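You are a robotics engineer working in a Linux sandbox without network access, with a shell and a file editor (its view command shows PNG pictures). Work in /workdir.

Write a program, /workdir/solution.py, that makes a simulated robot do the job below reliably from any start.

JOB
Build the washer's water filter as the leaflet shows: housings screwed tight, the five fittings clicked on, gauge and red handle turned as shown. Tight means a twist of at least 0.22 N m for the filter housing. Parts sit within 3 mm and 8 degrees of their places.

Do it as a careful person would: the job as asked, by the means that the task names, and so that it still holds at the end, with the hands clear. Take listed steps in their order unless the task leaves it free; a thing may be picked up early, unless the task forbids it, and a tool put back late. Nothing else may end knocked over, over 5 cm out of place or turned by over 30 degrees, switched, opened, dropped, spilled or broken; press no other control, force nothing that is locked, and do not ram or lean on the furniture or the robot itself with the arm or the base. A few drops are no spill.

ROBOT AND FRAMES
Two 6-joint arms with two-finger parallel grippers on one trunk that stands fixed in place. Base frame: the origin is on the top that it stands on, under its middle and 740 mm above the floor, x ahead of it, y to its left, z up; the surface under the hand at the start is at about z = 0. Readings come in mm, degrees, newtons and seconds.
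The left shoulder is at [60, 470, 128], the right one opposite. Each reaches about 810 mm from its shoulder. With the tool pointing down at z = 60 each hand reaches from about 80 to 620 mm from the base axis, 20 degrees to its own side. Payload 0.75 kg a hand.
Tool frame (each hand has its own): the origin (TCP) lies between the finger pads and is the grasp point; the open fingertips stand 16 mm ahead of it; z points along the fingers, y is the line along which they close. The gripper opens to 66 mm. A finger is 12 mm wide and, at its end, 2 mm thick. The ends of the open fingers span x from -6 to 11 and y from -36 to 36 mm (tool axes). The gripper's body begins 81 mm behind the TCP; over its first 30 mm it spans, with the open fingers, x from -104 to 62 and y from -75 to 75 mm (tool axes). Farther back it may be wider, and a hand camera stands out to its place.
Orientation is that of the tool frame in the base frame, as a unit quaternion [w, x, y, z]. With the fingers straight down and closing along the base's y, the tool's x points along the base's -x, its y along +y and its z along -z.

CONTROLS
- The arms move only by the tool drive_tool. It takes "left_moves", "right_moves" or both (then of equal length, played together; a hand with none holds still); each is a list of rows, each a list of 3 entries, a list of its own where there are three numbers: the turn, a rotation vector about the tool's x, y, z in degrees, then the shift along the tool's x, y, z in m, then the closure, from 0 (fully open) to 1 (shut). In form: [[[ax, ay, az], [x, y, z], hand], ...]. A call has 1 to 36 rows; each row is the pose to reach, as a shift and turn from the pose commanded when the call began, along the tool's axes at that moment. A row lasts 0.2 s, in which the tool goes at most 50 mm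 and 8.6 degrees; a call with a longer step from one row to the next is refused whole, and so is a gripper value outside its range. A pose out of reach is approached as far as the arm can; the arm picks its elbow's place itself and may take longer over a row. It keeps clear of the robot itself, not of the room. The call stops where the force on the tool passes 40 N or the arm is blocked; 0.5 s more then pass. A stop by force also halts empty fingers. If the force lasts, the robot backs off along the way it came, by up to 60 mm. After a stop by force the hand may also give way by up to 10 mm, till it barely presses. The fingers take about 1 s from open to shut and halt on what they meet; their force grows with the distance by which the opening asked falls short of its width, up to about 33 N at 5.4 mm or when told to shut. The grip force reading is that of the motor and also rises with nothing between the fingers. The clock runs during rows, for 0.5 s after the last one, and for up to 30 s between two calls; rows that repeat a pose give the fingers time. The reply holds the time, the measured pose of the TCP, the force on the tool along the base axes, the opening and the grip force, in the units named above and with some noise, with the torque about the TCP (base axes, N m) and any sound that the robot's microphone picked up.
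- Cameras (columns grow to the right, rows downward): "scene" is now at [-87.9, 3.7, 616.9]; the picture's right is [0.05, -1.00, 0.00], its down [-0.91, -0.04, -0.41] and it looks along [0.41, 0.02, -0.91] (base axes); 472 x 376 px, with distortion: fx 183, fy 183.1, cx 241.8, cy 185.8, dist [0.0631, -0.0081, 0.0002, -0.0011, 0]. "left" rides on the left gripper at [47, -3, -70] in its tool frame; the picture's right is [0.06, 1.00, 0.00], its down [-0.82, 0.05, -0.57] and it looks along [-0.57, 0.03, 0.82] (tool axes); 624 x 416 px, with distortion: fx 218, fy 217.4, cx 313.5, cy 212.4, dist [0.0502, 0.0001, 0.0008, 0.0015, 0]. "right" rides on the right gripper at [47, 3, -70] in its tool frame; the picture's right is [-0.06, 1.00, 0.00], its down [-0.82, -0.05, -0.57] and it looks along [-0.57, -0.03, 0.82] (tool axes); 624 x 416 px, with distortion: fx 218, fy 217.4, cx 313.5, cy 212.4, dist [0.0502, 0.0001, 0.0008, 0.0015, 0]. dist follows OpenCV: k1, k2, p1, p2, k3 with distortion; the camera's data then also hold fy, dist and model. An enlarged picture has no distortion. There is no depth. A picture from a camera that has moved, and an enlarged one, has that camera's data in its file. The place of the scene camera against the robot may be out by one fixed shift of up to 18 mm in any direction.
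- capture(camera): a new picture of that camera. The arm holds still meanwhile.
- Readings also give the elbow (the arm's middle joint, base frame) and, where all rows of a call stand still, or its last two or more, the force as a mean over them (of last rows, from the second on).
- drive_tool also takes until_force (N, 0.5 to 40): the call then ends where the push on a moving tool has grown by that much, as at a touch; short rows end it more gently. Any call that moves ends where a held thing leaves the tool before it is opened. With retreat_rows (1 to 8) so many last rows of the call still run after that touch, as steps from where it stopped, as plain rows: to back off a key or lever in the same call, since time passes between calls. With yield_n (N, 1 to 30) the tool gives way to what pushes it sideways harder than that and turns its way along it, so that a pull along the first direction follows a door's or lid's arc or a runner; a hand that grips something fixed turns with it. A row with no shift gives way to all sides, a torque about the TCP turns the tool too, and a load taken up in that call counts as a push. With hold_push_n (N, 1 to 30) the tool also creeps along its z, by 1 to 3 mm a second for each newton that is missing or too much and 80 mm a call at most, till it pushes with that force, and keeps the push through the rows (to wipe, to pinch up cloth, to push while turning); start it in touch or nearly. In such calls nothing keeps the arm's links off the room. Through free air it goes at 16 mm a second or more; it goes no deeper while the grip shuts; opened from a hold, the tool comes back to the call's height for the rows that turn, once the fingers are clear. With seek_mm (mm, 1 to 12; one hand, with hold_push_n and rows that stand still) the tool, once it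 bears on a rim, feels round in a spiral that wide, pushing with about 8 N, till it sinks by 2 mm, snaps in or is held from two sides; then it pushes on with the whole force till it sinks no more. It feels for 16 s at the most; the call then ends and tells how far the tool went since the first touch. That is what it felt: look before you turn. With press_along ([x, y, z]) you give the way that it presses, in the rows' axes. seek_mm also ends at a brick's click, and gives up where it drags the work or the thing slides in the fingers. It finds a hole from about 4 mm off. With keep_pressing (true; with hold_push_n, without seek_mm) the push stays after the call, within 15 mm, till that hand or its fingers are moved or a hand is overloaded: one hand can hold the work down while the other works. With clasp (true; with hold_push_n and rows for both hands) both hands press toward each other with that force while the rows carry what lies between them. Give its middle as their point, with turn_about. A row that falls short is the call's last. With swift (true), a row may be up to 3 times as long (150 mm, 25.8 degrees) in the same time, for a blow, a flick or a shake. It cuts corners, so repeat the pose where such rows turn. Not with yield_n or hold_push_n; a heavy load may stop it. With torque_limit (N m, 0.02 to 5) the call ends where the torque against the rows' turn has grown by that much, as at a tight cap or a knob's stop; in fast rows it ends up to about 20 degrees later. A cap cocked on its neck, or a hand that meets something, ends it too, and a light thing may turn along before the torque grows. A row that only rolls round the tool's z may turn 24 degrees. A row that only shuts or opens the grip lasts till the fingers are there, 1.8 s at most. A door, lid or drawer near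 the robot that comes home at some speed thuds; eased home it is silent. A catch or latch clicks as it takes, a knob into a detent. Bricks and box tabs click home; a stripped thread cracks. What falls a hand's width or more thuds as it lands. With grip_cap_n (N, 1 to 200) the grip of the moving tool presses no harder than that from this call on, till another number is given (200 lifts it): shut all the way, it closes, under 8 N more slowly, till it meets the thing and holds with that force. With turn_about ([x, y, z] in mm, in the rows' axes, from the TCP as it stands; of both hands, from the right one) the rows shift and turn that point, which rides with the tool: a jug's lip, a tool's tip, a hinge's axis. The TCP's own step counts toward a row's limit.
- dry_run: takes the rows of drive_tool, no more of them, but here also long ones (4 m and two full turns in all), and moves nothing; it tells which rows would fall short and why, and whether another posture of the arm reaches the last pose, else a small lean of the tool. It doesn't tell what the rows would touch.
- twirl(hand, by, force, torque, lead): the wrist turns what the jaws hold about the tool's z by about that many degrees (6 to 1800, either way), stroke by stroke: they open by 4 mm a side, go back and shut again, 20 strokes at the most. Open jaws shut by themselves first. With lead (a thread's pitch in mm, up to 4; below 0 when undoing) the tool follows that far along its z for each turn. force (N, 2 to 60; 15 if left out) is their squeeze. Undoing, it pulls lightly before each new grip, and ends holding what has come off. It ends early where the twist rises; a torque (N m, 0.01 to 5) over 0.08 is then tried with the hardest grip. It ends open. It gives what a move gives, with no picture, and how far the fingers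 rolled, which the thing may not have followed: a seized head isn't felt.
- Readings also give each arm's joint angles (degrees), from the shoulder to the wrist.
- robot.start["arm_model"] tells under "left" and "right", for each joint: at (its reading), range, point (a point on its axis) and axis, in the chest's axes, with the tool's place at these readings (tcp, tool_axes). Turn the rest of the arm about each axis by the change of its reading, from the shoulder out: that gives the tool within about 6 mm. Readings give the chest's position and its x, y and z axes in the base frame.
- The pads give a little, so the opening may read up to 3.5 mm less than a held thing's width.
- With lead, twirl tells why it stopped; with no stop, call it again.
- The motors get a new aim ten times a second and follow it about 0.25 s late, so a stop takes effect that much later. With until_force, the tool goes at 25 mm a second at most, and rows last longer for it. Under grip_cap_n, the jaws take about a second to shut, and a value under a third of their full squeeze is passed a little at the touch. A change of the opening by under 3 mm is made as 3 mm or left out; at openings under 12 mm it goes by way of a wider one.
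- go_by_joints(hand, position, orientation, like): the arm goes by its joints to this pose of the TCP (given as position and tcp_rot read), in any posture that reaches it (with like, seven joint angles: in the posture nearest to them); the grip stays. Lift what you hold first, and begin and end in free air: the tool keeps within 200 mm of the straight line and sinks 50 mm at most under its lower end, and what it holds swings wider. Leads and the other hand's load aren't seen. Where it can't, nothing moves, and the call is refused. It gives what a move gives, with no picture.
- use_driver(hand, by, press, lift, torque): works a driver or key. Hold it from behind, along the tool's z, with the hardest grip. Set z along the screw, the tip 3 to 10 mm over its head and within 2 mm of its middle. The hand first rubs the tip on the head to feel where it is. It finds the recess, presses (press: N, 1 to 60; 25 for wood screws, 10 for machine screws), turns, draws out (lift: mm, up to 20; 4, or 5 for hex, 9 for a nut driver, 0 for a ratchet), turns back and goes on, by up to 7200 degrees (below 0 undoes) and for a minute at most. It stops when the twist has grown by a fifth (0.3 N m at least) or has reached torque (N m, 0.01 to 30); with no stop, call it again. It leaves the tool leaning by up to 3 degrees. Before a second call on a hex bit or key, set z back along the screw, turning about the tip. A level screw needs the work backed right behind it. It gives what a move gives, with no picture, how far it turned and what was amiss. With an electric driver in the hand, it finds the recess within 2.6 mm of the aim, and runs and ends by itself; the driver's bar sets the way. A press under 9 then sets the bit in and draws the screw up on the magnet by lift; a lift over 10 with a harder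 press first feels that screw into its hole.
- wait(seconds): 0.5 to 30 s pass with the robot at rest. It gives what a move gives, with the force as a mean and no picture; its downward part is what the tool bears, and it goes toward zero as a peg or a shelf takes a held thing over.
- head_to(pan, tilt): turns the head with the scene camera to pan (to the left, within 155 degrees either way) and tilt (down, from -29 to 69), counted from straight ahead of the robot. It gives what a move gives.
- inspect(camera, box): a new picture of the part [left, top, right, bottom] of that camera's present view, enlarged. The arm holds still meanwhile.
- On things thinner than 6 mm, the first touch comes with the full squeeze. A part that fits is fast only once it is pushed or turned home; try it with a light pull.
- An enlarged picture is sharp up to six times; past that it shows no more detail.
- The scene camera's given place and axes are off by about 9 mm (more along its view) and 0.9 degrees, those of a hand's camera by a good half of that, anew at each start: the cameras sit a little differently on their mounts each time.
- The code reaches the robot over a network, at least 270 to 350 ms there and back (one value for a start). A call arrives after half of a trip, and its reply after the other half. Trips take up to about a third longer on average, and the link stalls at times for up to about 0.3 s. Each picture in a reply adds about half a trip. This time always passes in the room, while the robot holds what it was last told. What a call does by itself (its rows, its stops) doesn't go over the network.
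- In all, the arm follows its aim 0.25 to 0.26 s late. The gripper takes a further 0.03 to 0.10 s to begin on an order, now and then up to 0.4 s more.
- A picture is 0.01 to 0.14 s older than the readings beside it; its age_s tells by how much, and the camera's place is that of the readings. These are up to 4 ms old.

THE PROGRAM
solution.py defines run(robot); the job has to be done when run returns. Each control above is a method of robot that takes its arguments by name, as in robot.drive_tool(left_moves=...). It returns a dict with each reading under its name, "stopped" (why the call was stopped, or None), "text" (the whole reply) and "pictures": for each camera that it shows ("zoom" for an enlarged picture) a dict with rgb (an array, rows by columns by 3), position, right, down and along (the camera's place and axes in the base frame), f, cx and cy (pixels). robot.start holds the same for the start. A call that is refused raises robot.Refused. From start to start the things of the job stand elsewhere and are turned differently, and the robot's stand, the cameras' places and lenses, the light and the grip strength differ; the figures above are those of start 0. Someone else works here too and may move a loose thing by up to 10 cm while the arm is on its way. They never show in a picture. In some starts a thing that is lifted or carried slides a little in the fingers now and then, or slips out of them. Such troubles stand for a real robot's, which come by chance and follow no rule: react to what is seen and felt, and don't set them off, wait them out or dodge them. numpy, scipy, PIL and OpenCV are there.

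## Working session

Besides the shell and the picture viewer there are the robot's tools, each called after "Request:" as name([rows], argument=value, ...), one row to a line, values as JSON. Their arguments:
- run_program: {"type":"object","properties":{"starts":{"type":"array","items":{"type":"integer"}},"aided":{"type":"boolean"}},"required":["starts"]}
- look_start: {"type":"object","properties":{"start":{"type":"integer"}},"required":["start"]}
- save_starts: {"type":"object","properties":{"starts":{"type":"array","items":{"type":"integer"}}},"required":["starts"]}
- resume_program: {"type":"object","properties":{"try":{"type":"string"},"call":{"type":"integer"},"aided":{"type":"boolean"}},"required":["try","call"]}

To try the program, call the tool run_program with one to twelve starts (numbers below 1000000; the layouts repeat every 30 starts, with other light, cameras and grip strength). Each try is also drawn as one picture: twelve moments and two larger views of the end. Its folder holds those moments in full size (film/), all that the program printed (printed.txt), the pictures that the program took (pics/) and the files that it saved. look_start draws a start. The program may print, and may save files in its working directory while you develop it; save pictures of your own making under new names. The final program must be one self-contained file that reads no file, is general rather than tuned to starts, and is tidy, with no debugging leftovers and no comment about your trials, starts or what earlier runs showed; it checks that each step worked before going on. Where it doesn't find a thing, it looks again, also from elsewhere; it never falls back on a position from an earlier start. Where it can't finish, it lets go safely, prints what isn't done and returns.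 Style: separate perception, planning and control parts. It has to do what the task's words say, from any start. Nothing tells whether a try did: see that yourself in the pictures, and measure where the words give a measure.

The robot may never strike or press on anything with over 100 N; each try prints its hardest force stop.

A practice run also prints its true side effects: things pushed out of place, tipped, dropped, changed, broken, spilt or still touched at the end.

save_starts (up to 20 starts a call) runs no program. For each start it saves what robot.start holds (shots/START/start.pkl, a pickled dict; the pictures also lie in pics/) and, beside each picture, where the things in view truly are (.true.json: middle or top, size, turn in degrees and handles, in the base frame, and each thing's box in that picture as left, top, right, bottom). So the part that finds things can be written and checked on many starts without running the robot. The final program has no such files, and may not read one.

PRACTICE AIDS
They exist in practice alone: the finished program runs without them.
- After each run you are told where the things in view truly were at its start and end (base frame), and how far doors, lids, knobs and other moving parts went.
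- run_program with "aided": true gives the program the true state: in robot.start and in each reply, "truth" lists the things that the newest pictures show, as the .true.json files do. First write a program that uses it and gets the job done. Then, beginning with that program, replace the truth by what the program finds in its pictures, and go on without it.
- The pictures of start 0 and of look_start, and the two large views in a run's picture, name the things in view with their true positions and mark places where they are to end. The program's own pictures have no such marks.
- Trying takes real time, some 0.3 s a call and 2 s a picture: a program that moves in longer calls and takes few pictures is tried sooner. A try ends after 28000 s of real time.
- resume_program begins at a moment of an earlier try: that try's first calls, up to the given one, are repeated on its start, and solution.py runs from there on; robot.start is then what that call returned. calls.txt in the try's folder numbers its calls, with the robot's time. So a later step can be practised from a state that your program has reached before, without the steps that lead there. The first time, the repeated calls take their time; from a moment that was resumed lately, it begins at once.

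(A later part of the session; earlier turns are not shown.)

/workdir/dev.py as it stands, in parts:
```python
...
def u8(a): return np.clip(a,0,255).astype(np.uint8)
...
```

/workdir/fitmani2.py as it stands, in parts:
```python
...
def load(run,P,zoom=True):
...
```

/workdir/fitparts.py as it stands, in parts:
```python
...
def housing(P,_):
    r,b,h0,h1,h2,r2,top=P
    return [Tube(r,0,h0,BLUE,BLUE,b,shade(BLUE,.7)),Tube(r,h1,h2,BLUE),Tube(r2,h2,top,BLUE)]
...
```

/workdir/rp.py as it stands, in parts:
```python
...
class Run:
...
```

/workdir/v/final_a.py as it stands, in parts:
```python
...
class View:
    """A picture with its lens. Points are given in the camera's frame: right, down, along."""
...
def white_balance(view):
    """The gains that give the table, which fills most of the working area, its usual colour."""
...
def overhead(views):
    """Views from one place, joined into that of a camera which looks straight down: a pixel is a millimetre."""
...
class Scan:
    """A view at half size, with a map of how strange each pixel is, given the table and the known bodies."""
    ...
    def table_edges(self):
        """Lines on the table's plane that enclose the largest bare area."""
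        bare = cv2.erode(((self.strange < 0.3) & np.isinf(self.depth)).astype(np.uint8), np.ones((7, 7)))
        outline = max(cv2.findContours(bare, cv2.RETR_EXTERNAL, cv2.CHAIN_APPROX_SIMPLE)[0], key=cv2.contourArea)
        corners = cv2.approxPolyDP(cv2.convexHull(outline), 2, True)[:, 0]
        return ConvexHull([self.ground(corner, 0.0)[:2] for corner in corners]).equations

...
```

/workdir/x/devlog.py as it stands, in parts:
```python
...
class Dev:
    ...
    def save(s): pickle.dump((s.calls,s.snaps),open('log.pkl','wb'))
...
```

Request:
run_program(starts=[25,50,51,52,53,54,55,56,57,58,59,64], aided=true)

```text
start 25: the program ran to its end; ended at 1936 s after 1550 calls; force stops 0; side effects: none; picture: runs/027_start25/film.png
truly, at the start (base frame, mm): filter manifold middle [304.0, 133.0, 34.0], turned -90.0 degrees; sealing collar middle [152.0, 249.0, 5.0], turned -6.0 degrees; sediment cartridge middle [467.0, 169.0, 46.0], turned 128.0 degrees; sealing collar middle [481.0, 379.0, 5.0], turned 2.0 degrees; carbon cartridge middle [377.0, -117.0, 46.0], turned -92.0 degrees; sealing collar middle [405.0, 500.0, 5.0], turned 13.0 degrees; resin cartridge middle [465.0, -256.0, 46.0], turned -99.0 degrees; filter housing middle [453.0, 54.0, 27.0], turned -159.0 degrees; filter housing middle [503.0, 238.0, 27.0], turned 1.0 degrees; filter housing middle [213.0, 545.0, 27.0], turned 77.0 degrees; inlet coupling middle [476.0, -126.0, 13.0], turned -9.0 degrees; outlet coupling middle [208.0, -179.0, 13.0], turned 19.0 degrees; valve handle middle [174.0, 96.0, 12.0], turned -164.0 degrees; bleed cap middle [105.0, -35.0, 10.0], turned 85.0 degrees; pressure gauge middle [98.0, -259.0, 17.0], turned -6.0 degrees
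truly, at the end (base frame, mm): filter manifold middle [305.0, 133.0, 34.0], turned -90.0 degrees; sealing collar middle [333.0, 222.0, 39.0], turned 18.0 degrees; sediment cartridge middle [334.0, 222.0, 80.0], turned 128.0 degrees; sealing collar middle [332.0, 133.0, 39.0], turned -30.0 degrees; carbon cartridge middle [332.0, 134.0, 80.0], turned -30.0 degrees; sealing collar middle [332.0, 44.0, 39.0], turned -48.0 degrees; resin cartridge middle [332.0, 46.0, 80.0], turned -22.0 degrees; filter housing middle [333.0, 221.0, 89.0], turned 58.0 degrees; filter housing middle [333.0, 133.0, 89.0], turned 72.0 degrees; filter housing middle [332.0, 45.0, 89.0], turned -56.0 degrees; inlet coupling middle [269.0, 271.0, 60.0], turned 12.0 degrees; outlet coupling middle [268.0, -5.0, 59.0], turned 179.0 degrees; valve handle middle [269.0, 199.0, 53.0], turned -89.0 degrees; bleed cap middle [269.0, 133.0, 48.0], turned 84.0 degrees; pressure gauge middle [268.0, 67.0, 55.0], turned -90.0 degrees
undone []

start 50: the program ran to its end; ended at 2248 s after 1979 calls; force stops 0; side effects: none; picture: runs/027_start50/film.png
truly, at the start (base frame, mm): filter manifold middle [305.0, -50.0, 34.0], turned -90.0 degrees; sealing collar middle [442.0, -62.0, 5.0], turned 46.0 degrees; sediment cartridge middle [20.0, -304.0, 46.0], turned -14.0 degrees; sealing collar middle [441.0, 59.0, 5.0], turned 90.0 degrees; carbon cartridge middle [466.0, -184.0, 46.0], turned -75.0 degrees; sealing collar middle [506.0, 179.0, 5.0], turned 171.0 degrees; resin cartridge middle [313.0, -315.0, 46.0], turned 154.0 degrees; filter housing middle [429.0, 297.0, 27.0], turned -40.0 degrees; filter housing middle [314.0, 207.0, 27.0], turned -115.0 degrees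; filter housing middle [85.0, 278.0, 27.0], turned -84.0 degrees; inlet coupling middle [395.0, -327.0, 13.0], turned 31.0 degrees; outlet coupling middle [512.0, -370.0, 13.0], turned -7.0 degrees; valve handle middle [290.0, -390.0, 12.0], turned -23.0 degrees; bleed cap middle [322.0, -506.0, 10.0], turned -171.0 degrees; pressure gauge middle [184.0, -93.0, 17.0], turned 114.0 degrees; filter leaflet middle [662.0, -23.0, 133.0], turned -87.0 degrees
truly, at the end (base frame, mm): filter manifold middle [305.0, -50.0, 34.0], turned -90.0 degrees; sealing collar middle [333.0, -50.0, 39.0], turned 59.0 degrees; sediment cartridge middle [334.0, 38.0, 80.0], turned -27.0 degrees; sealing collar middle [333.0, 37.0, 39.0], turned 82.0 degrees; carbon cartridge middle [333.0, -51.0, 80.0], turned -46.0 degrees; sealing collar middle [333.0, -138.0, 39.0], turned 123.0 degrees; resin cartridge middle [333.0, -139.0, 80.0], turned -177.0 degrees; filter housing middle [333.0, -50.0, 89.0], turned 11.0 degrees; filter housing middle [334.0, 38.0, 89.0], turned 74.0 degrees; filter housing middle [333.0, -138.0, 89.0], turned -84.0 degrees; inlet coupling middle [270.0, 88.0, 59.0], turned -43.0 degrees; outlet coupling middle [269.0, -188.0, 59.0], turned 90.0 degrees; valve handle middle [269.0, 16.0, 53.0], turned -89.0 degrees; bleed cap middle [269.0, -50.0, 48.0], turned -96.0 degrees; pressure gauge middle [269.0, -116.0, 55.0], turned -90.0 degrees
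undone []

start 51: the program ran to its end; ended at 1752 s after 1161 calls; force stops 0; side effects: none; picture: runs/027_start51/film.png
truly, at the start (base frame, mm): filter manifold middle [353.0, -12.0, 34.0], turned 102.0 degrees; sealing collar middle [413.0, 224.0, 5.0], turned 109.0 degrees; sediment cartridge middle [266.0, -259.0, 46.0], turned 141.0 degrees; sealing collar middle [65.0, 188.0, 5.0], turned 24.0 degrees; carbon cartridge middle [341.0, -301.0, 46.0], turned 44.0 degrees; sealing collar middle [212.0, 434.0, 5.0], turned -77.0 degrees; resin cartridge middle [84.0, -95.0, 46.0], turned -75.0 degrees; filter housing middle [349.0, 359.0, 27.0], turned 10.0 degrees; filter housing middle [294.0, 239.0, 27.0], turned -98.0 degrees; filter housing middle [533.0, 280.0, 27.0], turned -8.0 degrees; inlet coupling middle [449.0, -385.0, 13.0], turned -94.0 degrees; outlet coupling middle [321.0, -372.0, 13.0], turned -136.0 degrees; valve handle middle [94.0, -303.0, 12.0], turned -21.0 degrees; bleed cap middle [119.0, -176.0, 10.0], turned 53.0 degrees; pressure gauge middle [186.0, -146.0, 17.0], turned 128.0 degrees; filter leaflet middle [687.0, -49.0, 133.0], turned -84.0 degrees
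truly, at the end (base frame, mm): filter manifold middle [353.0, -10.0, 34.0], turned 101.0 degrees; sealing collar middle [343.0, -102.0, 39.0], turned 64.0 degrees; sediment cartridge middle [343.0, -103.0, 80.0], turned 135.0 degrees; sealing collar middle [326.0, -16.0, 39.0], turned 77.0 degrees; carbon cartridge middle [326.0, -17.0, 80.0], turned 71.0 degrees; sealing collar middle [309.0, 70.0, 39.0], turned -107.0 degrees; resin cartridge middle [308.0, 71.0, 80.0], turned 175.0 degrees; filter housing middle [309.0, 70.0, 89.0], turned 69.0 degrees; filter housing middle [343.0, -102.0, 89.0], turned 145.0 degrees; filter housing middle [326.0, -16.0, 89.0], turned 128.0 degrees; inlet coupling middle [416.0, -139.0, 59.0], turned -13.0 degrees; outlet coupling middle [362.0, 132.0, 59.0], turned -20.0 degrees; valve handle middle [402.0, -68.0, 53.0], turned -79.0 degrees; bleed cap middle [389.0, -3.0, 48.0], turned -174.0 degrees; pressure gauge middle [376.0, 61.0, 55.0], turned 101.0 degrees
undone []

start 52: the program ran to its end; ended at 13009 s after 5691 calls; force stops 0; side effects: none; picture: runs/027_start52/film.png
truly, at the start (base frame, mm): filter manifold middle [243.0, -102.0, 34.0], turned 77.0 degrees; sealing collar middle [466.0, 39.0, 5.0], turned -163.0 degrees; sediment cartridge middle [414.0, -425.0, 46.0], turned 111.0 degrees; sealing collar middle [414.0, 176.0, 5.0], turned -73.0 degrees; carbon cartridge middle [171.0, -368.0, 46.0], turned 28.0 degrees; sealing collar middle [145.0, 140.0, 5.0], turned -33.0 degrees; resin cartridge middle [609.0, -323.0, 46.0], turned 99.0 degrees; filter housing middle [487.0, -87.0, 27.0], turned 90.0 degrees; filter housing middle [179.0, 303.0, 27.0], turned 114.0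 degrees; filter housing middle [300.0, 240.0, 27.0], turned 16.0 degrees; inlet coupling middle [403.0, -118.0, 13.0], turned -142.0 degrees; outlet coupling middle [267.0, -425.0, 13.0], turned -76.0 degrees; valve handle middle [334.0, -334.0, 12.0], turned -67.0 degrees; bleed cap middle [379.0, -57.0, 10.0], turned 53.0 degrees; pressure gauge middle [481.0, -294.0, 17.0], turned -19.0 degrees; filter leaflet middle [685.0, -51.0, 133.0], turned -91.0 degrees
truly, at the end (base frame, mm): filter manifold middle [243.0, -102.0, 34.0], turned 77.0 degrees; sealing collar middle [466.0, 39.0, 5.0], turned -163.0 degrees; sediment cartridge middle [414.0, -425.0, 46.0], turned 111.0 degrees; sealing collar middle [414.0, 176.0, 5.0], turned -73.0 degrees; carbon cartridge middle [171.0, -368.0, 46.0], turned 28.0 degrees; sealing collar middle [196.0, -181.0, 39.0], turned 10.0 degrees; resin cartridge middle [609.0, -323.0, 46.0], turned 99.0 degrees; filter housing middle [487.0, -87.0, 27.0], turned 90.0 degrees; filter housing middle [179.0, 303.0, 27.0], turned 114.0 degrees; filter housing middle [305.0, 151.0, 27.0], turned 0.0 degrees; inlet coupling middle [403.0, -118.0, 13.0], turned -142.0 degrees; outlet coupling middle [267.0, -425.0, 13.0], turned -76.0 degrees; valve handle middle [334.0, -334.0, 12.0], turned -67.0 degrees; bleed cap middle [379.0, -57.0, 10.0], turned 53.0 degrees; pressure gauge middle [481.0, -294.0, 17.0], turned -19.0 degrees
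ling: the outlet coupling is not to be found
outlet coupling: the outlet coupling is not to be found
outlet coupling: the outlet coupling is not to be found
inlet coupling: the inlet coupling is not to be found
inlet coupling: the inlet coupling is not to be found
inlet coupling: the inlet coupling is not to be found
inlet coupling: the inlet coupling is not to be found
valve handle: the valve handle is not to be found
valve handle: the valve handle is not to be found
valve handle: the valve handle is not to be found
valve handle: the valve handle is not to be found
bleed cap: the bleed cap is not where it was
bleed cap: the bleed cap is not to be found
bleed cap: the bleed cap is not to be found
bleed cap: the bleed cap is not to be found
pressure gauge: the pressure gauge is not to be found
pressure gauge: the pressure gauge is not to be found
pressure gauge: the pressure gauge is not to be found
pressure gauge: the pressure gauge is not to be found
outlet coupling: the outlet coupling is not to be found
outlet coupling: the outlet coupling is not to be found
outlet coupling: the outlet coupling is not to be found
outlet coupling: the outlet coupling is not to be found
collar: the collar is not to be found
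collar: the collar is not to be found
collar: the collar is not to be found
collar: the collar is not to be found
collar: the collar is not to be found
collar: the collar is not to be found
collar: the collar is not to be found
collar: the collar is not to be found
collar: the collar is not to be found
collar: the collar is not to be found
collar: the collar is not to be found
collar: the collar is not to be found
collar: the collar is not to be found
collar: the collar is not to be found
collar: the collar is not to be found
collar: the collar is not to be found
sediment cartridge: the sediment cartridge is not to be found
sediment cartridge: the sediment cartridge is not to be found
sediment cartridge: the sediment cartridge is not to be found
sediment cartridge: the sediment cartridge is not to be found
sediment cartridge: the sediment cartridge is not to be found
sediment cartridge: the sediment cartridge is not to be found
sediment cartridge: the sediment cartridge is not to be found
sediment cartridge: the sediment cartridge is not to be found
undone ['inlet coupling', 'valve handle', 'bleed cap', 'pressure gauge', 'outlet coupling', 'collar', 'collar', 'carbon cartridge', 'resin cartridge', 'sediment cartridge', 'housing', 'housing', 'housing']

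start 53: the program ran to its end; ended at 1890 s after 1370 calls; force stops 0; side effects: none; picture: runs/027_start53/film.png
truly, at the start (base frame, mm): filter manifold middle [303.0, -57.0, 34.0], turned -89.0 degrees; sealing collar middle [490.0, 101.0, 5.0], turned -93.0 degrees; sediment cartridge middle [424.0, -512.0, 46.0], turned 94.0 degrees; sealing collar middle [100.0, 286.0, 5.0], turned -115.0 degrees; carbon cartridge middle [485.0, -359.0, 46.0], turned -51.0 degrees; sealing collar middle [353.0, 363.0, 5.0], turned -156.0 degrees; resin cartridge middle [397.0, -363.0, 46.0], turned -10.0 degrees; filter housing middle [512.0, -147.0, 27.0], turned 77.0 degrees; filter housing middle [452.0, 257.0, 27.0], turned 174.0 degrees; filter housing middle [189.0, 183.0, 27.0], turned 38.0 degrees; inlet coupling middle [101.0, -132.0, 13.0], turned -177.0 degrees; outlet coupling middle [428.0, -133.0, 13.0], turned -4.0 degrees; valve handle middle [417.0, -225.0, 12.0], turned -65.0 degrees; bleed cap middle [302.0, -409.0, 10.0], turned -117.0 degrees; pressure gauge middle [310.0, -276.0, 17.0], turned 93.0 degrees; filter leaflet middle [691.0, -65.0, 133.0], turned -88.0 degrees
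truly, at the end (base frame, mm): filter manifold middle [304.0, -56.0, 34.0], turned -90.0 degrees; sealing collar middle [332.0, 32.0, 39.0], turned -110.0 degrees; sediment cartridge middle [333.0, 32.0, 80.0], turned 109.0 degrees; sealing collar middle [332.0, -55.0, 39.0], turned -136.0 degrees; carbon cartridge middle [332.0, -57.0, 81.0], turned -9.0 degrees; sealing collar middle [332.0, -144.0, 39.0], turned 170.0 degrees; resin cartridge middle [332.0, -145.0, 81.0], turned 19.0 degrees; filter housing middle [332.0, -56.0, 89.0], turned -80.0 degrees; filter housing middle [332.0, -144.0, 89.0], turned 99.0 degrees; filter housing middle [332.0, 32.0, 89.0], turned 118.0 degrees; inlet coupling middle [268.0, 82.0, 59.0], turned 103.0 degrees; outlet coupling middle [268.0, -194.0, 59.0], turned 168.0 degrees; valve handle middle [268.0, 10.0, 53.0], turned -89.0 degrees; bleed cap middle [268.0, -56.0, 48.0], turned -73.0 degrees; pressure gauge middle [268.0, -122.0, 55.0], turned -91.0 degrees
undone []

start 54: the program ran to its end; ended at 2060 s after 1909 calls; force stops 0; side effects: none; picture: runs/027_start54/film.png
truly, at the start (base frame, mm): filter manifold middle [211.0, -10.0, 34.0], turned -108.0 degrees; sealing collar middle [523.0, 290.0, 5.0], turned -46.0 degrees; sediment cartridge middle [236.0, -288.0, 46.0], turned -180.0 degrees; sealing collar middle [14.0, 267.0, 5.0], turned -176.0 degrees; carbon cartridge middle [365.0, 44.0, 46.0], turned 7.0 degrees; sealing collar middle [409.0, 133.0, 5.0], turned 126.0 degrees; resin cartridge middle [348.0, -237.0, 46.0], turned 16.0 degrees; filter housing middle [435.0, 12.0, 27.0], turned -101.0 degrees; filter housing middle [245.0, 336.0, 27.0], turned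 37.0 degrees; filter housing middle [410.0, 279.0, 27.0], turned 142.0 degrees; inlet coupling middle [295.0, -419.0, 13.0], turned 173.0 degrees; outlet coupling middle [454.0, -103.0, 13.0], turned -131.0 degrees; valve handle middle [174.0, -254.0, 12.0], turned 160.0 degrees; bleed cap middle [438.0, -231.0, 10.0], turned 44.0 degrees; pressure gauge middle [232.0, -360.0, 17.0], turned -170.0 degrees; filter leaflet middle [628.0, -66.0, 133.0], turned -79.0 degrees
truly, at the end (base frame, mm): filter manifold middle [212.0, -10.0, 34.0], turned -108.0 degrees; sealing collar middle [211.0, -102.0, 39.0], turned -51.0 degrees; sediment cartridge middle [266.0, 65.0, 80.0], turned 117.0 degrees; sealing collar middle [238.0, -19.0, 39.0], turned -153.0 degrees; carbon cartridge middle [237.0, -18.0, 80.0], turned 7.0 degrees; resin cartridge middle [211.0, -103.0, 80.0], turned 39.0 degrees; filter housing middle [265.0, 65.0, 89.0], turned 25.0 degrees; filter housing middle [211.0, -102.0, 89.0], turned 113.0 degrees; filter housing middle [238.0, -19.0, 89.0], turned 100.0 degrees; inlet coupling middle [220.0, 133.0, 59.0], turned -153.0 degrees; outlet coupling middle [135.0, -130.0, 59.0], turned 137.0 degrees; valve handle middle [198.0, 64.0, 53.0], turned -108.0 degrees; bleed cap middle [177.0, 1.0, 48.0], turned 70.0 degrees; pressure gauge middle [157.0, -62.0, 55.0], turned -108.0 degrees
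undone []

start 55: the program ran to its end; ended at 1968 s after 1543 calls; force stops 0; side effects: none; picture: runs/027_start55/film.png
truly, at the start (base frame, mm): filter manifold middle [304.0, 133.0, 34.0], turned -90.0 degrees; sealing collar middle [152.0, 249.0, 5.0], turned -6.0 degrees; sediment cartridge middle [467.0, 169.0, 46.0], turned 128.0 degrees; sealing collar middle [481.0, 379.0, 5.0], turned 2.0 degrees; carbon cartridge middle [377.0, -117.0, 46.0], turned -92.0 degrees; sealing collar middle [405.0, 500.0, 5.0], turned 13.0 degrees; resin cartridge middle [465.0, -256.0, 46.0], turned -99.0 degrees; filter housing middle [453.0, 54.0, 27.0], turned -159.0 degrees; filter housing middle [503.0, 238.0, 27.0], turned 1.0 degrees; filter housing middle [213.0, 545.0, 27.0], turned 77.0 degrees; inlet coupling middle [476.0, -126.0, 13.0], turned -9.0 degrees; outlet coupling middle [208.0, -179.0, 13.0], turned 19.0 degrees; valve handle middle [174.0, 96.0, 12.0], turned -164.0 degrees; bleed cap middle [105.0, -35.0, 10.0], turned 85.0 degrees; pressure gauge middle [98.0, -259.0, 17.0], turned -6.0 degrees; filter leaflet middle [668.0, 224.0, 133.0], turned -89.0 degrees
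truly, at the end (base frame, mm): filter manifold middle [303.0, 135.0, 34.0], turned -90.0 degrees; sealing collar middle [331.0, 223.0, 39.0], turned 26.0 degrees; sediment cartridge middle [331.0, 224.0, 80.0], turned 129.0 degrees; sealing collar middle [331.0, 135.0, 39.0], turned -26.0 degrees; carbon cartridge middle [330.0, 137.0, 81.0], turned -30.0 degrees; sealing collar middle [330.0, 46.0, 39.0], turned -45.0 degrees; resin cartridge middle [330.0, 48.0, 80.0], turned -25.0 degrees; filter housing middle [331.0, 223.0, 89.0], turned 53.0 degrees; filter housing middle [331.0, 135.0, 89.0], turned 73.0 degrees; filter housing middle [330.0, 47.0, 89.0], turned -77.0 degrees; inlet coupling middle [267.0, 274.0, 59.0], turned 13.0 degrees; outlet coupling middle [266.0, -2.0, 59.0], turned 179.0 degrees; valve handle middle [267.0, 202.0, 53.0], turned -89.0 degrees; bleed cap middle [267.0, 136.0, 48.0], turned 85.0 degrees; pressure gauge middle [267.0, 70.0, 55.0], turned -90.0 degrees
undone []

start 56: the program ran to its end; ended at 1697 s after 1272 calls; force stops 0; side effects: none; picture: runs/027_start56/film.png
truly, at the start (base frame, mm): filter manifold middle [235.0, -56.0, 34.0], turned 135.0 degrees; sealing collar middle [151.0, 158.0, 5.0], turned 87.0 degrees; sediment cartridge middle [410.0, -280.0, 46.0], turned -133.0 degrees; sealing collar middle [139.0, 269.0, 5.0], turned 18.0 degrees; carbon cartridge middle [458.0, -351.0, 46.0], turned -76.0 degrees; sealing collar middle [449.0, 194.0, 5.0], turned 47.0 degrees; resin cartridge middle [468.0, -410.0, 46.0], turned 17.0 degrees; filter housing middle [331.0, 294.0, 27.0], turned -137.0 degrees; filter housing middle [544.0, 307.0, 27.0], turned -18.0 degrees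; filter housing middle [486.0, 25.0, 27.0], turned -31.0 degrees; inlet coupling middle [340.0, -258.0, 13.0], turned -108.0 degrees; outlet coupling middle [476.0, -176.0, 13.0], turned 69.0 degrees; valve handle middle [373.0, -492.0, 12.0], turned -24.0 degrees; bleed cap middle [227.0, -317.0, 10.0], turned -47.0 degrees; pressure gauge middle [133.0, -276.0, 17.0], turned 141.0 degrees
truly, at the end (base frame, mm): filter manifold middle [234.0, -58.0, 34.0], turned 135.0 degrees; sealing collar middle [277.0, -139.0, 39.0], turned 132.0 degrees; sediment cartridge middle [276.0, -140.0, 80.0], turned -104.0 degrees; sealing collar middle [215.0, -77.0, 39.0], turned -23.0 degrees; carbon cartridge middle [214.0, -78.0, 80.0], turned -90.0 degrees; sealing collar middle [151.0, -16.0, 39.0], turned 6.0 degrees; resin cartridge middle [151.0, -17.0, 81.0], turned 78.0 degrees; filter housing middle [214.0, -77.0, 89.0], turned 118.0 degrees; filter housing middle [152.0, -15.0, 89.0], turned 13.0 degrees; filter housing middle [277.0, -139.0, 89.0], turned 146.0 degrees; inlet coupling middle [357.0, -129.0, 59.0], turned 150.0 degrees; outlet coupling middle [161.0, 65.0, 59.0], turned -28.0 degrees; valve handle middle [306.0, -78.0, 53.0], turned 134.0 degrees; bleed cap middle [259.0, -32.0, 48.0], turned -31.0 degrees; pressure gauge middle [212.0, 15.0, 55.0], turned 135.0 degrees
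undone []

start 57: the program ran to its end; ended at 1803 s after 1501 calls; force stops 0; side effects: none; picture: runs/027_start57/film.png
truly, at the start (base frame, mm): filter manifold middle [223.0, 1.0, 34.0], turned -90.0 degrees; sealing collar middle [19.0, 110.0, 5.0], turned -83.0 degrees; sediment cartridge middle [465.0, -41.0, 46.0], turned 128.0 degrees; sealing collar middle [243.0, 340.0, 5.0], turned 136.0 degrees; carbon cartridge middle [68.0, -311.0, 46.0], turned 137.0 degrees; sealing collar middle [243.0, 249.0, 5.0], turned 116.0 degrees; resin cartridge middle [284.0, -330.0, 46.0], turned -98.0 degrees; filter housing middle [456.0, 131.0, 27.0], turned -63.0 degrees; filter housing middle [359.0, 128.0, 27.0], turned -90.0 degrees; filter housing middle [368.0, 316.0, 27.0], turned 121.0 degrees; inlet coupling middle [108.0, -233.0, 13.0], turned 21.0 degrees; outlet coupling middle [415.0, -454.0, 13.0], turned 132.0 degrees; valve handle middle [361.0, -151.0, 12.0], turned -138.0 degrees; bleed cap middle [340.0, -266.0, 10.0], turned -130.0 degrees; pressure gauge middle [343.0, -58.0, 17.0], turned 80.0 degrees; filter leaflet middle [621.0, -3.0, 133.0], turned -86.0 degrees
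truly, at the end (base frame, mm): filter manifold middle [222.0, 1.0, 34.0], turned -90.0 degrees; sealing collar middle [250.0, 1.0, 39.0], turned -131.0 degrees; sediment cartridge middle [250.0, 89.0, 80.0], turned 131.0 degrees; sealing collar middle [250.0, -87.0, 39.0], turned 146.0 degrees; carbon cartridge middle [250.0, 0.0, 80.0], turned 90.0 degrees; sealing collar middle [252.0, 89.0, 39.0], turned 99.0 degrees; resin cartridge middle [250.0, -88.0, 80.0], turned -71.0 degrees; filter housing middle [250.0, 1.0, 89.0], turned 40.0 degrees; filter housing middle [251.0, 89.0, 89.0], turned 52.0 degrees; filter housing middle [250.0, -87.0, 89.0], turned 70.0 degrees; inlet coupling middle [187.0, 139.0, 59.0], turned -92.0 degrees; outlet coupling middle [186.0, -137.0, 59.0], turned 164.0 degrees; valve handle middle [187.0, 67.0, 53.0], turned 88.0 degrees; bleed cap middle [186.0, 1.0, 48.0], turned -146.0 degrees; pressure gauge middle [186.0, -65.0, 55.0], turned -88.0 degrees
undone []

start 58: the program ran to its end; ended at 1907 s after 1357 calls; force stops 0; side effects: none; picture: runs/027_start58/film.png
truly, at the start (base frame, mm): filter manifold middle [291.0, 58.0, 34.0], turned -89.0 degrees; sealing collar middle [109.0, 266.0, 5.0], turned 9.0 degrees; sediment cartridge middle [449.0, 21.0, 46.0], turned 3.0 degrees; sealing collar middle [249.0, 294.0, 5.0], turned 159.0 degrees; carbon cartridge middle [469.0, -110.0, 46.0], turned -87.0 degrees; sealing collar middle [419.0, 336.0, 5.0], turned -18.0 degrees; resin cartridge middle [441.0, -209.0, 46.0], turned -75.0 degrees; filter housing middle [511.0, 332.0, 27.0], turned -94.0 degrees; filter housing middle [277.0, 463.0, 27.0], turned 79.0 degrees; filter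 housing middle [478.0, 110.0, 27.0], turned -74.0 degrees; inlet coupling middle [413.0, -59.0, 13.0], turned -14.0 degrees; outlet coupling middle [166.0, -132.0, 13.0], turned -101.0 degrees; valve handle middle [80.0, -222.0, 12.0], turned 26.0 degrees; bleed cap middle [119.0, 53.0, 10.0], turned -29.0 degrees; pressure gauge middle [278.0, -349.0, 17.0], turned -140.0 degrees; filter leaflet middle [671.0, -25.0, 133.0], turned -86.0 degrees
truly, at the end (base frame, mm): filter manifold middle [291.0, 59.0, 34.0], turned -89.0 degrees; sediment cartridge middle [318.0, 148.0, 80.0], turned 23.0 degrees; carbon cartridge middle [319.0, 60.0, 80.0], turned -43.0 degrees; resin cartridge middle [319.0, -29.0, 80.0], turned -45.0 degrees; filter housing middle [319.0, 59.0, 89.0], turned 30.0 degrees; filter housing middle [320.0, -29.0, 89.0], turned 109.0 degrees; filter housing middle [318.0, 147.0, 89.0], turned 70.0 degrees; inlet coupling middle [253.0, 197.0, 59.0], turned 43.0 degrees; outlet coupling middle [256.0, -79.0, 59.0], turned 136.0 degrees; valve handle middle [254.0, 125.0, 53.0], turned -90.0 degrees; bleed cap middle [255.0, 59.0, 48.0], turned -134.0 degrees; pressure gauge middle [256.0, -7.0, 55.0], turned -89.0 degrees
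housing: stopped in row 6 (left hand): the held thing left the tool; the commanded pose is now the measured one
undone []

start 59: the program ran to its end; ended at 3240 s after 3417 calls; force stops 1, the hardest at 65 N; side effects: none; picture: runs/027_start59/film.png
truly, at the start (base frame, mm): filter manifold middle [256.0, -66.0, 34.0], turned 93.0 degrees; sealing collar middle [45.0, 247.0, 5.0], turned 85.0 degrees; sediment cartridge middle [228.0, -363.0, 46.0], turned 127.0 degrees; sealing collar middle [130.0, 234.0, 5.0], turned 117.0 degrees; carbon cartridge middle [159.0, -328.0, 46.0], turned 87.0 degrees; sealing collar middle [48.0, 340.0, 5.0], turned 139.0 degrees; resin cartridge middle [345.0, -501.0, 46.0], turned -88.0 degrees; filter housing middle [244.0, 179.0, 27.0], turned 65.0 degrees; filter housing middle [354.0, 186.0, 27.0], turned -77.0 degrees; filter housing middle [269.0, 370.0, 27.0], turned -40.0 degrees; inlet coupling middle [90.0, -65.0, 13.0], turned 155.0 degrees; outlet coupling middle [290.0, -322.0, 13.0], turned 75.0 degrees; valve handle middle [46.0, -135.0, 12.0], turned 35.0 degrees; bleed cap middle [100.0, -324.0, 10.0], turned -69.0 degrees; pressure gauge middle [-27.0, -214.0, 17.0], turned 64.0 degrees; filter leaflet middle [498.0, -97.0, 133.0], turned -90.0 degrees
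truly, at the end (base frame, mm): filter manifold middle [255.0, -70.0, 34.0], turned 93.0 degrees; sealing collar middle [227.0, -71.0, 39.0], turned 147.0 degrees; sediment cartridge middle [231.0, -160.0, 81.0], turned 174.0 degrees; sealing collar middle [231.0, -159.0, 39.0], turned 165.0 degrees; carbon cartridge middle [227.0, -73.0, 81.0], turned 80.0 degrees; sealing collar middle [223.0, 17.0, 39.0], turned -16.0 degrees; resin cartridge middle [224.0, 17.0, 84.0], turned -13.0 degrees; filter housing middle [227.0, -71.0, 89.0], turned 151.0 degrees; filter housing middle [232.0, -159.0, 89.0], turned -158.0 degrees; filter housing middle [223.0, 17.0, 89.0], turned 0.0 degrees; inlet coupling middle [298.0, -206.0, 59.0], turned 61.0 degrees; outlet coupling middle [285.0, 70.0, 59.0], turned -27.0 degrees; valve handle middle [295.0, -134.0, 53.0], turned 91.0 degrees; bleed cap middle [291.0, -68.0, 48.0], turned -131.0 degrees; pressure gauge middle [55.0, -263.0, 18.0], turned 113.0 degrees
pressure gauge: stopped in row 6 (right hand): the held thing left the tool; the commanded pose is now the measured one
pressure gauge: the pressure gauge is not where it was
pressure gauge: the pressure gauge is not where it was
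pressure gauge: the pressure gauge is not where it was
pressure gauge: the pressure gauge is not where it was
pressure gauge: the pressure gauge is not where it was
pressure gauge: the pressure gauge is not where it was
pressure gauge: the pressure gauge is not where it was
housing: stopped in row 5 (right hand): the held thing left the tool; the commanded pose is now the measured one
housing: stopped in row 1 (left hand): the force on the tool passed its limit at 65 N (the readings are from after the stop); the commanded pose is now the measured one
undone ['pressure gauge']

start 64: the program ran to its end; ended at 2199 s after 2333 calls; force stops 1, the hardest at 40 N; side effects: none; picture: runs/027_start64/film.png
truly, at the start (base frame, mm): filter manifold middle [147.0, -10.0, 34.0], turned -95.0 degrees; sealing collar middle [342.0, -67.0, 5.0], turned 150.0 degrees; sediment cartridge middle [514.0, -326.0, 46.0], turned -159.0 degrees; sealing collar middle [240.0, 234.0, 5.0], turned 41.0 degrees; carbon cartridge middle [383.0, -220.0, 46.0], turned 44.0 degrees; sealing collar middle [106.0, 219.0, 5.0], turned 156.0 degrees; resin cartridge middle [325.0, -324.0, 46.0], turned 34.0 degrees; filter housing middle [373.0, 44.0, 27.0], turned -129.0 degrees; filter housing middle [376.0, 221.0, 27.0], turned 23.0 degrees; filter housing middle [221.0, 356.0, 27.0], turned 39.0 degrees; inlet coupling middle [286.0, -232.0, 13.0], turned 133.0 degrees; outlet coupling middle [343.0, -502.0, 13.0], turned -178.0 degrees; valve handle middle [513.0, -143.0, 12.0], turned 14.0 degrees; bleed cap middle [153.0, -227.0, 10.0], turned 176.0 degrees; pressure gauge middle [442.0, -314.0, 17.0], turned -17.0 degrees; filter leaflet middle [669.0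, -155.0, 133.0], turned -95.0 degrees
truly, at the end (base frame, mm): filter manifold middle [145.0, -10.0, 34.0], turned -95.0 degrees; sealing collar middle [173.0, -12.0, 39.0], turned 175.0 degrees; sediment cartridge middle [181.0, 76.0, 80.0], turned -131.0 degrees; sealing collar middle [166.0, -99.0, 39.0], turned -70.0 degrees; carbon cartridge middle [173.0, -14.0, 81.0], turned 68.0 degrees; resin cartridge middle [166.0, -102.0, 81.0], turned 75.0 degrees; filter housing middle [180.0, 75.0, 89.0], turned 5.0 degrees; filter housing middle [173.0, -12.0, 89.0], turned 52.0 degrees; filter housing middle [166.0, -100.0, 89.0], turned 64.0 degrees; inlet coupling middle [120.0, 130.0, 59.0], turned -127.0 degrees; outlet coupling middle [98.0, -145.0, 59.0], turned 175.0 degrees; valve handle middle [115.0, 58.0, 53.0], turned 85.0 degrees; bleed cap middle [109.0, -7.0, 48.0], turned 172.0 degrees; pressure gauge middle [104.0, -73.0, 55.0], turned -95.0 degrees
housing: stopped in row 1 (left hand): the force on the tool passed its limit at 40 N (the readings are from after the stop); the commanded pose is now the measured one
undone []
```

```bash
cd /workdir
W=170 ./lg 027_start52 0 75 | head -70; python3 - <<'E'
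from PIL import Image
W=Image.new('RGB',(472*2+624,416*2))
for j,r in enumerate(('027_start52','025_start22')):
    import glob
    s=sorted(glob.glob(f'runs/{r}/pics/00[1-9]_scene.png'))[0]
    W.paste(Image.open(f'runs/{r}/pics/000_scene.png'),(0,416*j));W.paste(Image.open(s),(472,416*j));W.paste(Image.open(f'runs/{r}/pics/000_right.png'),(944,416*j))
W.save('v/a.png')
E
```

```text
  14   manifold search [(27798, 0.79), (27797, 0.79), (27805, 0.79)]
  14     found housing 90 [192. 302.  22.] 2445 0.39 0.55 err [12.7 -0.9 -4.9] tilt 90/90
  14     found collar 0 [156. 138.   0.] 443 0.43 0.97 err [11.3 -2.2 -4.6] tilt 0/0
  17   fingers left 0.9 224 [-0.58 -0.34 -1.18 -0.22  0.83 -0.04]
  17     manifold left 0.8 356 px 115 [-10.33  16.94   2.06  -0.38   0.64  -5.77]
  19   fingers left 0.72 180 [-0.36 -0.37 -1.2  -0.26  0.68 -0.06]
  19     manifold left 0.86 216 px 6 [-1.18  1.24 -0.37  0.09 -0.07 -0.1 ]
  22   fingers left 0.86 214 [-0.56 -0.33 -1.23 -0.24  0.8  -0.05]
  22     manifold left 0.82 393 px 8 [ 1.75 -4.37 -0.06 -0.33 -0.02  0.07]
  24   fingers left 0.79 199 [-0.57 -0.25 -1.29 -0.18  0.8  -0.07]
  24     manifold left 0.89 314 px 10 [-1.65  1.81  0.23  0.35  0.28 -0.14]
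  26   fingers left 0.94 235 [-0.56 -0.31 -1.19 -0.2   0.82 -0.04]
  26     manifold left 0.79 268 px 5 [-0.4  -1.61 -0.5  -0.22  0.01  0.02]
  28   fingers left 0.82 205 [-0.55 -0.41 -1.19 -0.27  0.79 -0.05]
  28     manifold left 0.74 294 px 5 [-0.59  0.71 -0.05  0.15  0.04 -0.1 ]
  32   fingers right 0.8 208 [ 0.34 -0.87 -0.05  0.27 -0.15 -0.07]
  32     manifold right 0.83 369 px 68 [13.4  -1.75  2.42 -2.54 -1.82  4.12]
  34   fingers right 0.84 218 [ 0.32 -0.94  0.    0.21 -0.12 -0.07]
  34     manifold right 0.82 295 px 6 [ 0.36 -0.69 -0.09 -0.18 -0.16  0.03]
  37   fingers right 0.86 226 [ 0.21 -0.83 -0.11  0.28 -0.07 -0.08]
  37     manifold right 0.84 378 px 5 [ 0.16  0.16 -0.48 -0.37  0.47 -0.03]
  39   fingers right 0.85 222 [ 0.3  -0.9  -0.07  0.23 -0.1  -0.07]
  39     manifold right 0.85 326 px 8 [ 0.45 -0.17 -0.35 -0.07 -0.13  0.04]
  41   fingers right 0.9 235 [ 0.28 -0.86 -0.05  0.27 -0.12 -0.08]
  41     manifold right 0.87 333 px 4 [ 0.21  0.47  0.51 -0.05 -0.1   0.16]
  43   fingers right 0.78 202 [ 0.23 -0.94 -0.02  0.22 -0.06 -0.04]
  43     manifold right 0.7 235 px 4 [-0.34 -0.19 -0.62 -0.07  0.   -0.  ]
  44     manifold scene 0.79 430 px 76 [  1.84 -16.82  -7.65   0.19  -0.36   0.1 ]
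  44     found housing 90 [176. 305.  27.] 2457 0.39 0.58 err [-3.1  1.8  0.1] tilt 90/89
  44     found collar 0 [141. 141.   5.] 443 0.43 0.98 err [-4.1  0.7 -0.5] tilt 0/0
  44 state [   0.13   -0.08    0.23    0.22    0.59    5.7     0.     -0.05    0.17   -0.13   -0.18    0.     -0.5    -0.19   -1.3    -0.06    0.78   -0.03   -0.86   -0.1
    0.23    0.19    0.      0.06   -0.79   -0.02    0.27    0.01   -0.02  -16.53    6.2     7.03   -0.32   -0.     -0.08  237.12 -102.59   76.49]
  44 == inlet coupling (-138.0, -36.0)
  46    MOVED sealing collar [466.0, 39.0, 5.0] tilt 0 by 341
  46    MOVED sediment cartridge [414.0, -425.0, 46.0] tilt 0 by 999
  46    MOVED sealing collar [414.0, 176.0, 5.0] tilt 0 by 275
  46    MOVED carbon cartridge [171.0, -368.0, 46.0] tilt 0 by 999
  46    MOVED resin cartridge [609.0, -323.0, 46.0] tilt 0 by 999
  46    MOVED filter housing [487.0, -87.0, 27.0] tilt 90 by 500
  46    MOVED filter housing [300.0, 240.0, 27.0] tilt 90 by 140
  46    MOVED inlet coupling [403.0, -118.0, 13.0] tilt 90 by 999
  46    MOVED outlet coupling [267.0, -425.0, 13.0] tilt 90 by 999
  46    MOVED valve handle [334.0, -334.0, 12.0] tilt 90 by 999
  46    MOVED bleed cap [379.0, -57.0, 10.0] tilt 0 by 999
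  46    MOVED pressure gauge [481.0, -294.0, 17.0] tilt 0 by 999
  46     found bleed cap 90 [267. 214.  10.] 215 0.39 0.42 err [-112.   270.9    0.4] tilt 0/90
```

```bash
cd /workdir && sed -n 1,95p src/d_edges.py
```

```text
# ======================================================================================
# Perception: fitting the outline of a model to the edges in a picture
# ======================================================================================

PIXEL_ORIGIN = 0.5      # the cameras' data count from the first pixel's corner, the arrays from its middle
OPPONENT = np.array([[0.33, 0.34, 0.33], [0.9, -0.9, 0.0], [0.45, 0.45, -0.9]], np.float32)


class View:
    """A picture with its lens. Points are given in the camera's frame: right, down, along."""

    def __init__(self, picture, balance=1.0):
        self.rgb = np.asarray(picture["rgb"], np.float32) * np.float32(balance)
        self.height, self.width = self.rgb.shape[:2]
        self.f = np.array([picture["f"], picture.get("fy", picture["f"])], float)
        self.centre = np.array([picture["cx"], picture["cy"]], float) - PIXEL_ORIGIN
        self.dist = np.array(picture.get("dist", np.zeros(5)), float)
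        axes = np.array([picture["right"], picture["down"], picture["along"]]).T
        self.stated = pose(picture["position"], Rotation.from_matrix(axes).as_matrix())
        self.colour = cv2.GaussianBlur(self.rgb, (0, 0), 0.7) @ OPPONENT.T

    def project(self, points):
        z = np.maximum(points[..., 2], 1e-3)
        x, y = np.clip(points[..., 0] / z, -2.2, 2.2), np.clip(points[..., 1] / z, -2.2, 2.2)
        k1, k2, p1, p2, _ = self.dist
        r2 = x * x + y * y
        gain = 1 + k1 * r2 + k2 * r2 * r2
        u = x * gain + 2 * p1 * x * y + p2 * (r2 + 2 * x * x)
        v = y * gain + 2 * p2 * x * y + p1 * (r2 + 2 * y * y)
        return np.stack([u, v], -1) * self.f + self.centre

    def rays(self, pixels):
        K = np.array([[self.f[0], 0, self.centre[0]], [0, self.f[1], self.centre[1]], [0, 0, 1]])
        flat = cv2.undistortPoints(np.asarray(pixels, float).reshape(-1, 1, 2), K, self.dist)[:, 0]
        return unit(np.column_stack([flat, np.ones(len(flat))]))

    def inside(self, pixels, margin=0):
        return np.all((pixels >= margin) & (pixels <= np.array([self.width, self.height]) - 1 - margin), -1)

    def sample(self, pixels, image=None):
        """Interpolated values at a table of pixels (rows x columns x 2)."""
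        image = self.colour if image is None else image
        return cv2.remap(image, pixels.astype(np.float32), None, cv2.INTER_LINEAR, borderMode=cv2.BORDER_REPLICATE)


def white_balance(view):
    """The gains that give the table, which fills most of the working area, its usual colour."""
    spots = np.stack(np.meshgrid(np.arange(50, 500, 8), np.arange(-550, 550, 8), 0), -1).reshape(-1, 3)
    seen = apply(inverse(view.stated), spots)
    pixels = view.project(seen)
    colours = view.sample(pixels[view.inside(pixels) & (seen[:, 2] > 0)][None], view.rgb)[0]
    bright = colours[colours[:, 0] > 0.5 * np.percentile(colours[:, 0], 80)]
    return np.array(TABLE) / np.median(bright, 0)


def overhead(views):
    """Views from one place, joined into that of a camera which looks straight down: a pixel is a millimetre."""
    eye, rgb = views[0].stated[:3, 3], np.zeros((900, 1340, 3), np.float32)
    left, top = 670 - eye[1], 780 - eye[0]
    for band in np.array_split(np.arange(len(rgb)), 20):
        columns, rows = np.meshgrid(np.arange(rgb.shape[1]) + PIXEL_ORIGIN, band + PIXEL_ORIGIN)
        rays = np.stack([top - rows, left - columns, np.full(rows.shape, -eye[2])], -1)
        total, weights = 0.0, 1e-9
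        for view in views:
            pixels = view.project(rays @ view.stated[:3, :3])
            inset = np.minimum(pixels, [view.width - 1, view.height - 1] - pixels).min(-1, keepdims=True)
            weight = np.maximum(inset, 0) ** 2 * (view.f[0] / 500) ** 8
            total, weights = total + weight * view.sample(pixels, view.rgb), weights + weight
        rgb[band] = total / weights
    return View(dict(rgb=rgb, f=eye[2], cx=left, cy=top, position=eye, right=[0, -1, 0], down=[-1, 0, 0], along=-UP))


class Outline:
    """The edges of a body that should show in a view, with the step in colour expected across each."""

    def __init__(self, view, solids, T, others=(), density=3.0):
        eye = inverse(T)[:3, 3]
        spacing = max(0.6, density * np.linalg.norm(eye) / view.f[0])
        pieces = [solid.outline(eye, spacing / solid.weight) for solid in solids if solid.weight]
        points, tangents = (np.concatenate(column) for column in zip(*pieces))
        seen = apply(T, points)
        keep = (seen[:, 2] > 15) & view.inside(view.project(seen), 3)
        points, tangents, seen = points[keep], tangents[keep] @ T[:3, :3].T, seen[keep]
        rays, across = unit(seen), unit(np.cross(seen, tangents)) * (1.1 / view.f[0])
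        fan = np.concatenate([rays, unit(rays + across), unit(rays - across)])
        depth, colour = cast([(solids, T)], np.zeros(3), fan)
        other_depth, other_colour = cast(others, np.zeros(3), fan)
        colour = np.where((other_depth < depth)[:, None], other_colour, colour).reshape(3, -1, 3)
        reach = np.linalg.norm(seen, axis=1)
        step = (colour[1] - colour[2]) @ OPPONENT.T
        keep = (depth[:len(seen)] > reach - 0.4) & (other_depth.reshape(3, -1).min(0) > reach - 1.0)
        keep &= np.linalg.norm(step, axis=1) > 22
        pixels = view.project(seen)
        along = unit(view.project(seen + 0.05 * tangents) - pixels)
        normals = np.stack([-along[:, 1], along[:, 0]], 1)
```

View /workdir/v/a.png

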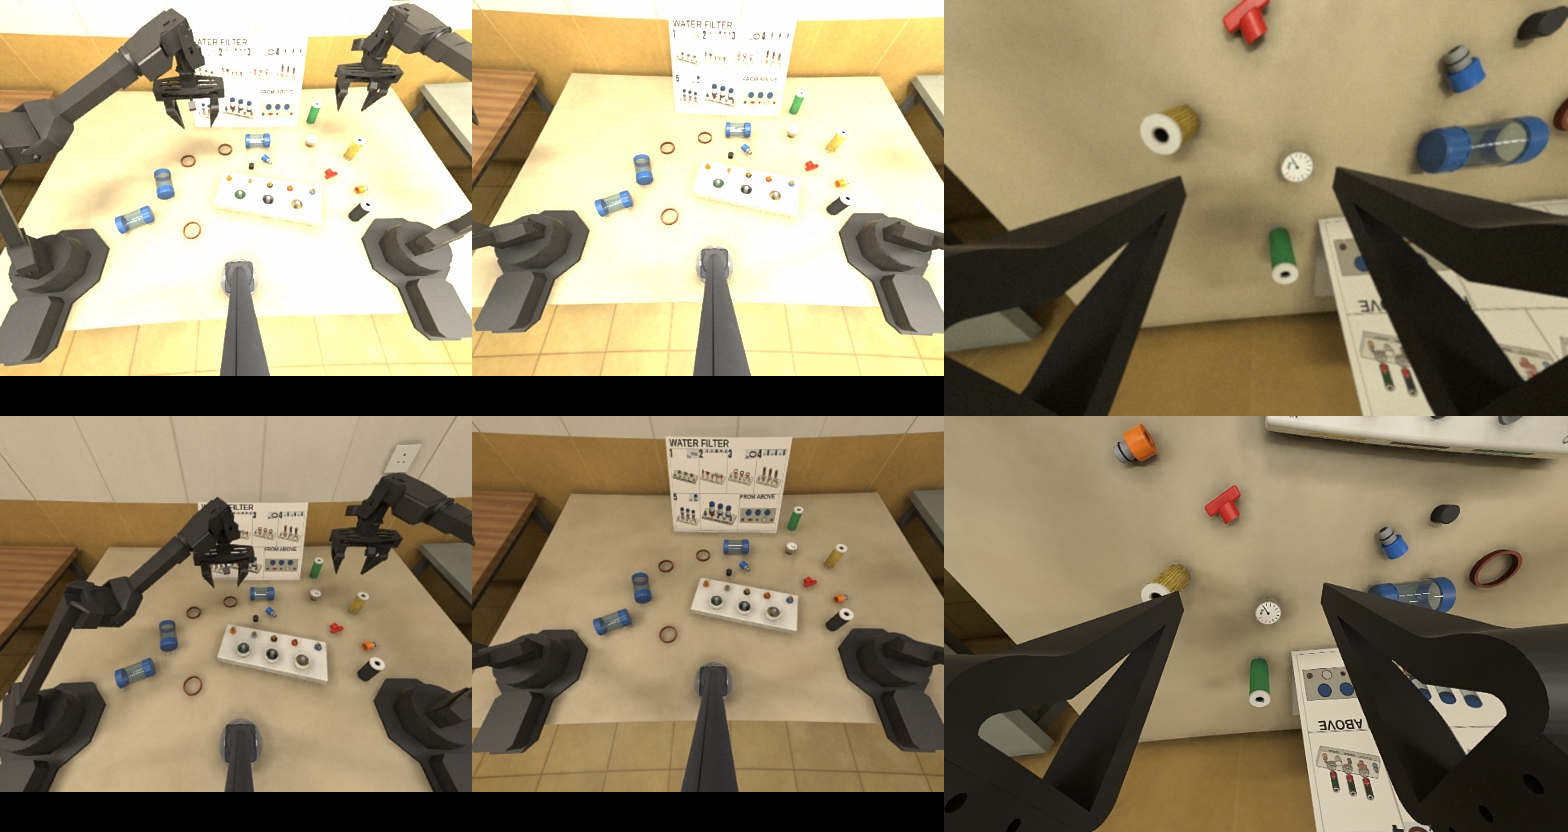

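```bash
cd /workdir && cat > tv.py <<'E'
# the table view of any run, rebuilt from its first scene + zoom pictures
from rp import *
def pic(f):
    p=json.load(open(f[:-3]+'json'));p['rgb']=np.array(Image.open(f).convert('RGB'));return p
def table_of(run,k=0):
    d=f'/workdir/runs/{run}/pics/';fs=[f for n,f in sorted((int(f.split('_')[0]),f) for f in os.listdir(d) if f.endswith('.png'))]
    bal=white_balance(View(pic(d+'000_scene.png')))
    i=[i for i,f in enumerate(fs) if 'scene' in f and not f.startswith('000')][k]
    return overhead([View(pic(d+f),bal) for f in fs[i:i+9]]),bal
E
python3 - <<'E'
from tv import *
R=Run('027_start52');print(R.first['table'],R.first['balance'])
v,bal=table_of('027_start52')
sc=Scan(v,v.stated,[],[],4.0);print(sc.table_edges())
bare=cv2.erode(((sc.strange<0.3)&np.isinf(sc.depth)).astype(np.uint8),np.ones((7,7)))
a=cv2.resize(u8(v.rgb),(670,450));g=lambda x:np.dstack([u8(x*255)]*3)
Image.fromarray(np.hstack([a,g(sc.strange),g(bare*1.0)])).save('v/b.png')
E
```

```text
[[  -0.88   -0.48   23.72]
 [  -1.      0.    -79.29]
 [   0.22   -0.98  -64.24]
 [   0.74    0.67 -341.18]
 [   0.12    0.99 -376.94]
 [   1.     -0.05 -303.64]
 [   0.73   -0.69 -138.61]] {'scene': array([0.63, 0.58, 0.5 ]), 'right': array([0.89, 0.91, 0.94]), 'left': array([0.89, 0.91, 0.95])}
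[[  -0.88   -0.48   35.76]
 [  -1.      0.    -63.  ]
 [   0.22   -0.98  -69.32]
 [   0.74    0.67 -347.94]
 [   0.11    0.99 -373.25]
 [   1.     -0.06 -315.68]
 [   0.73   -0.69 -149.78]]
```

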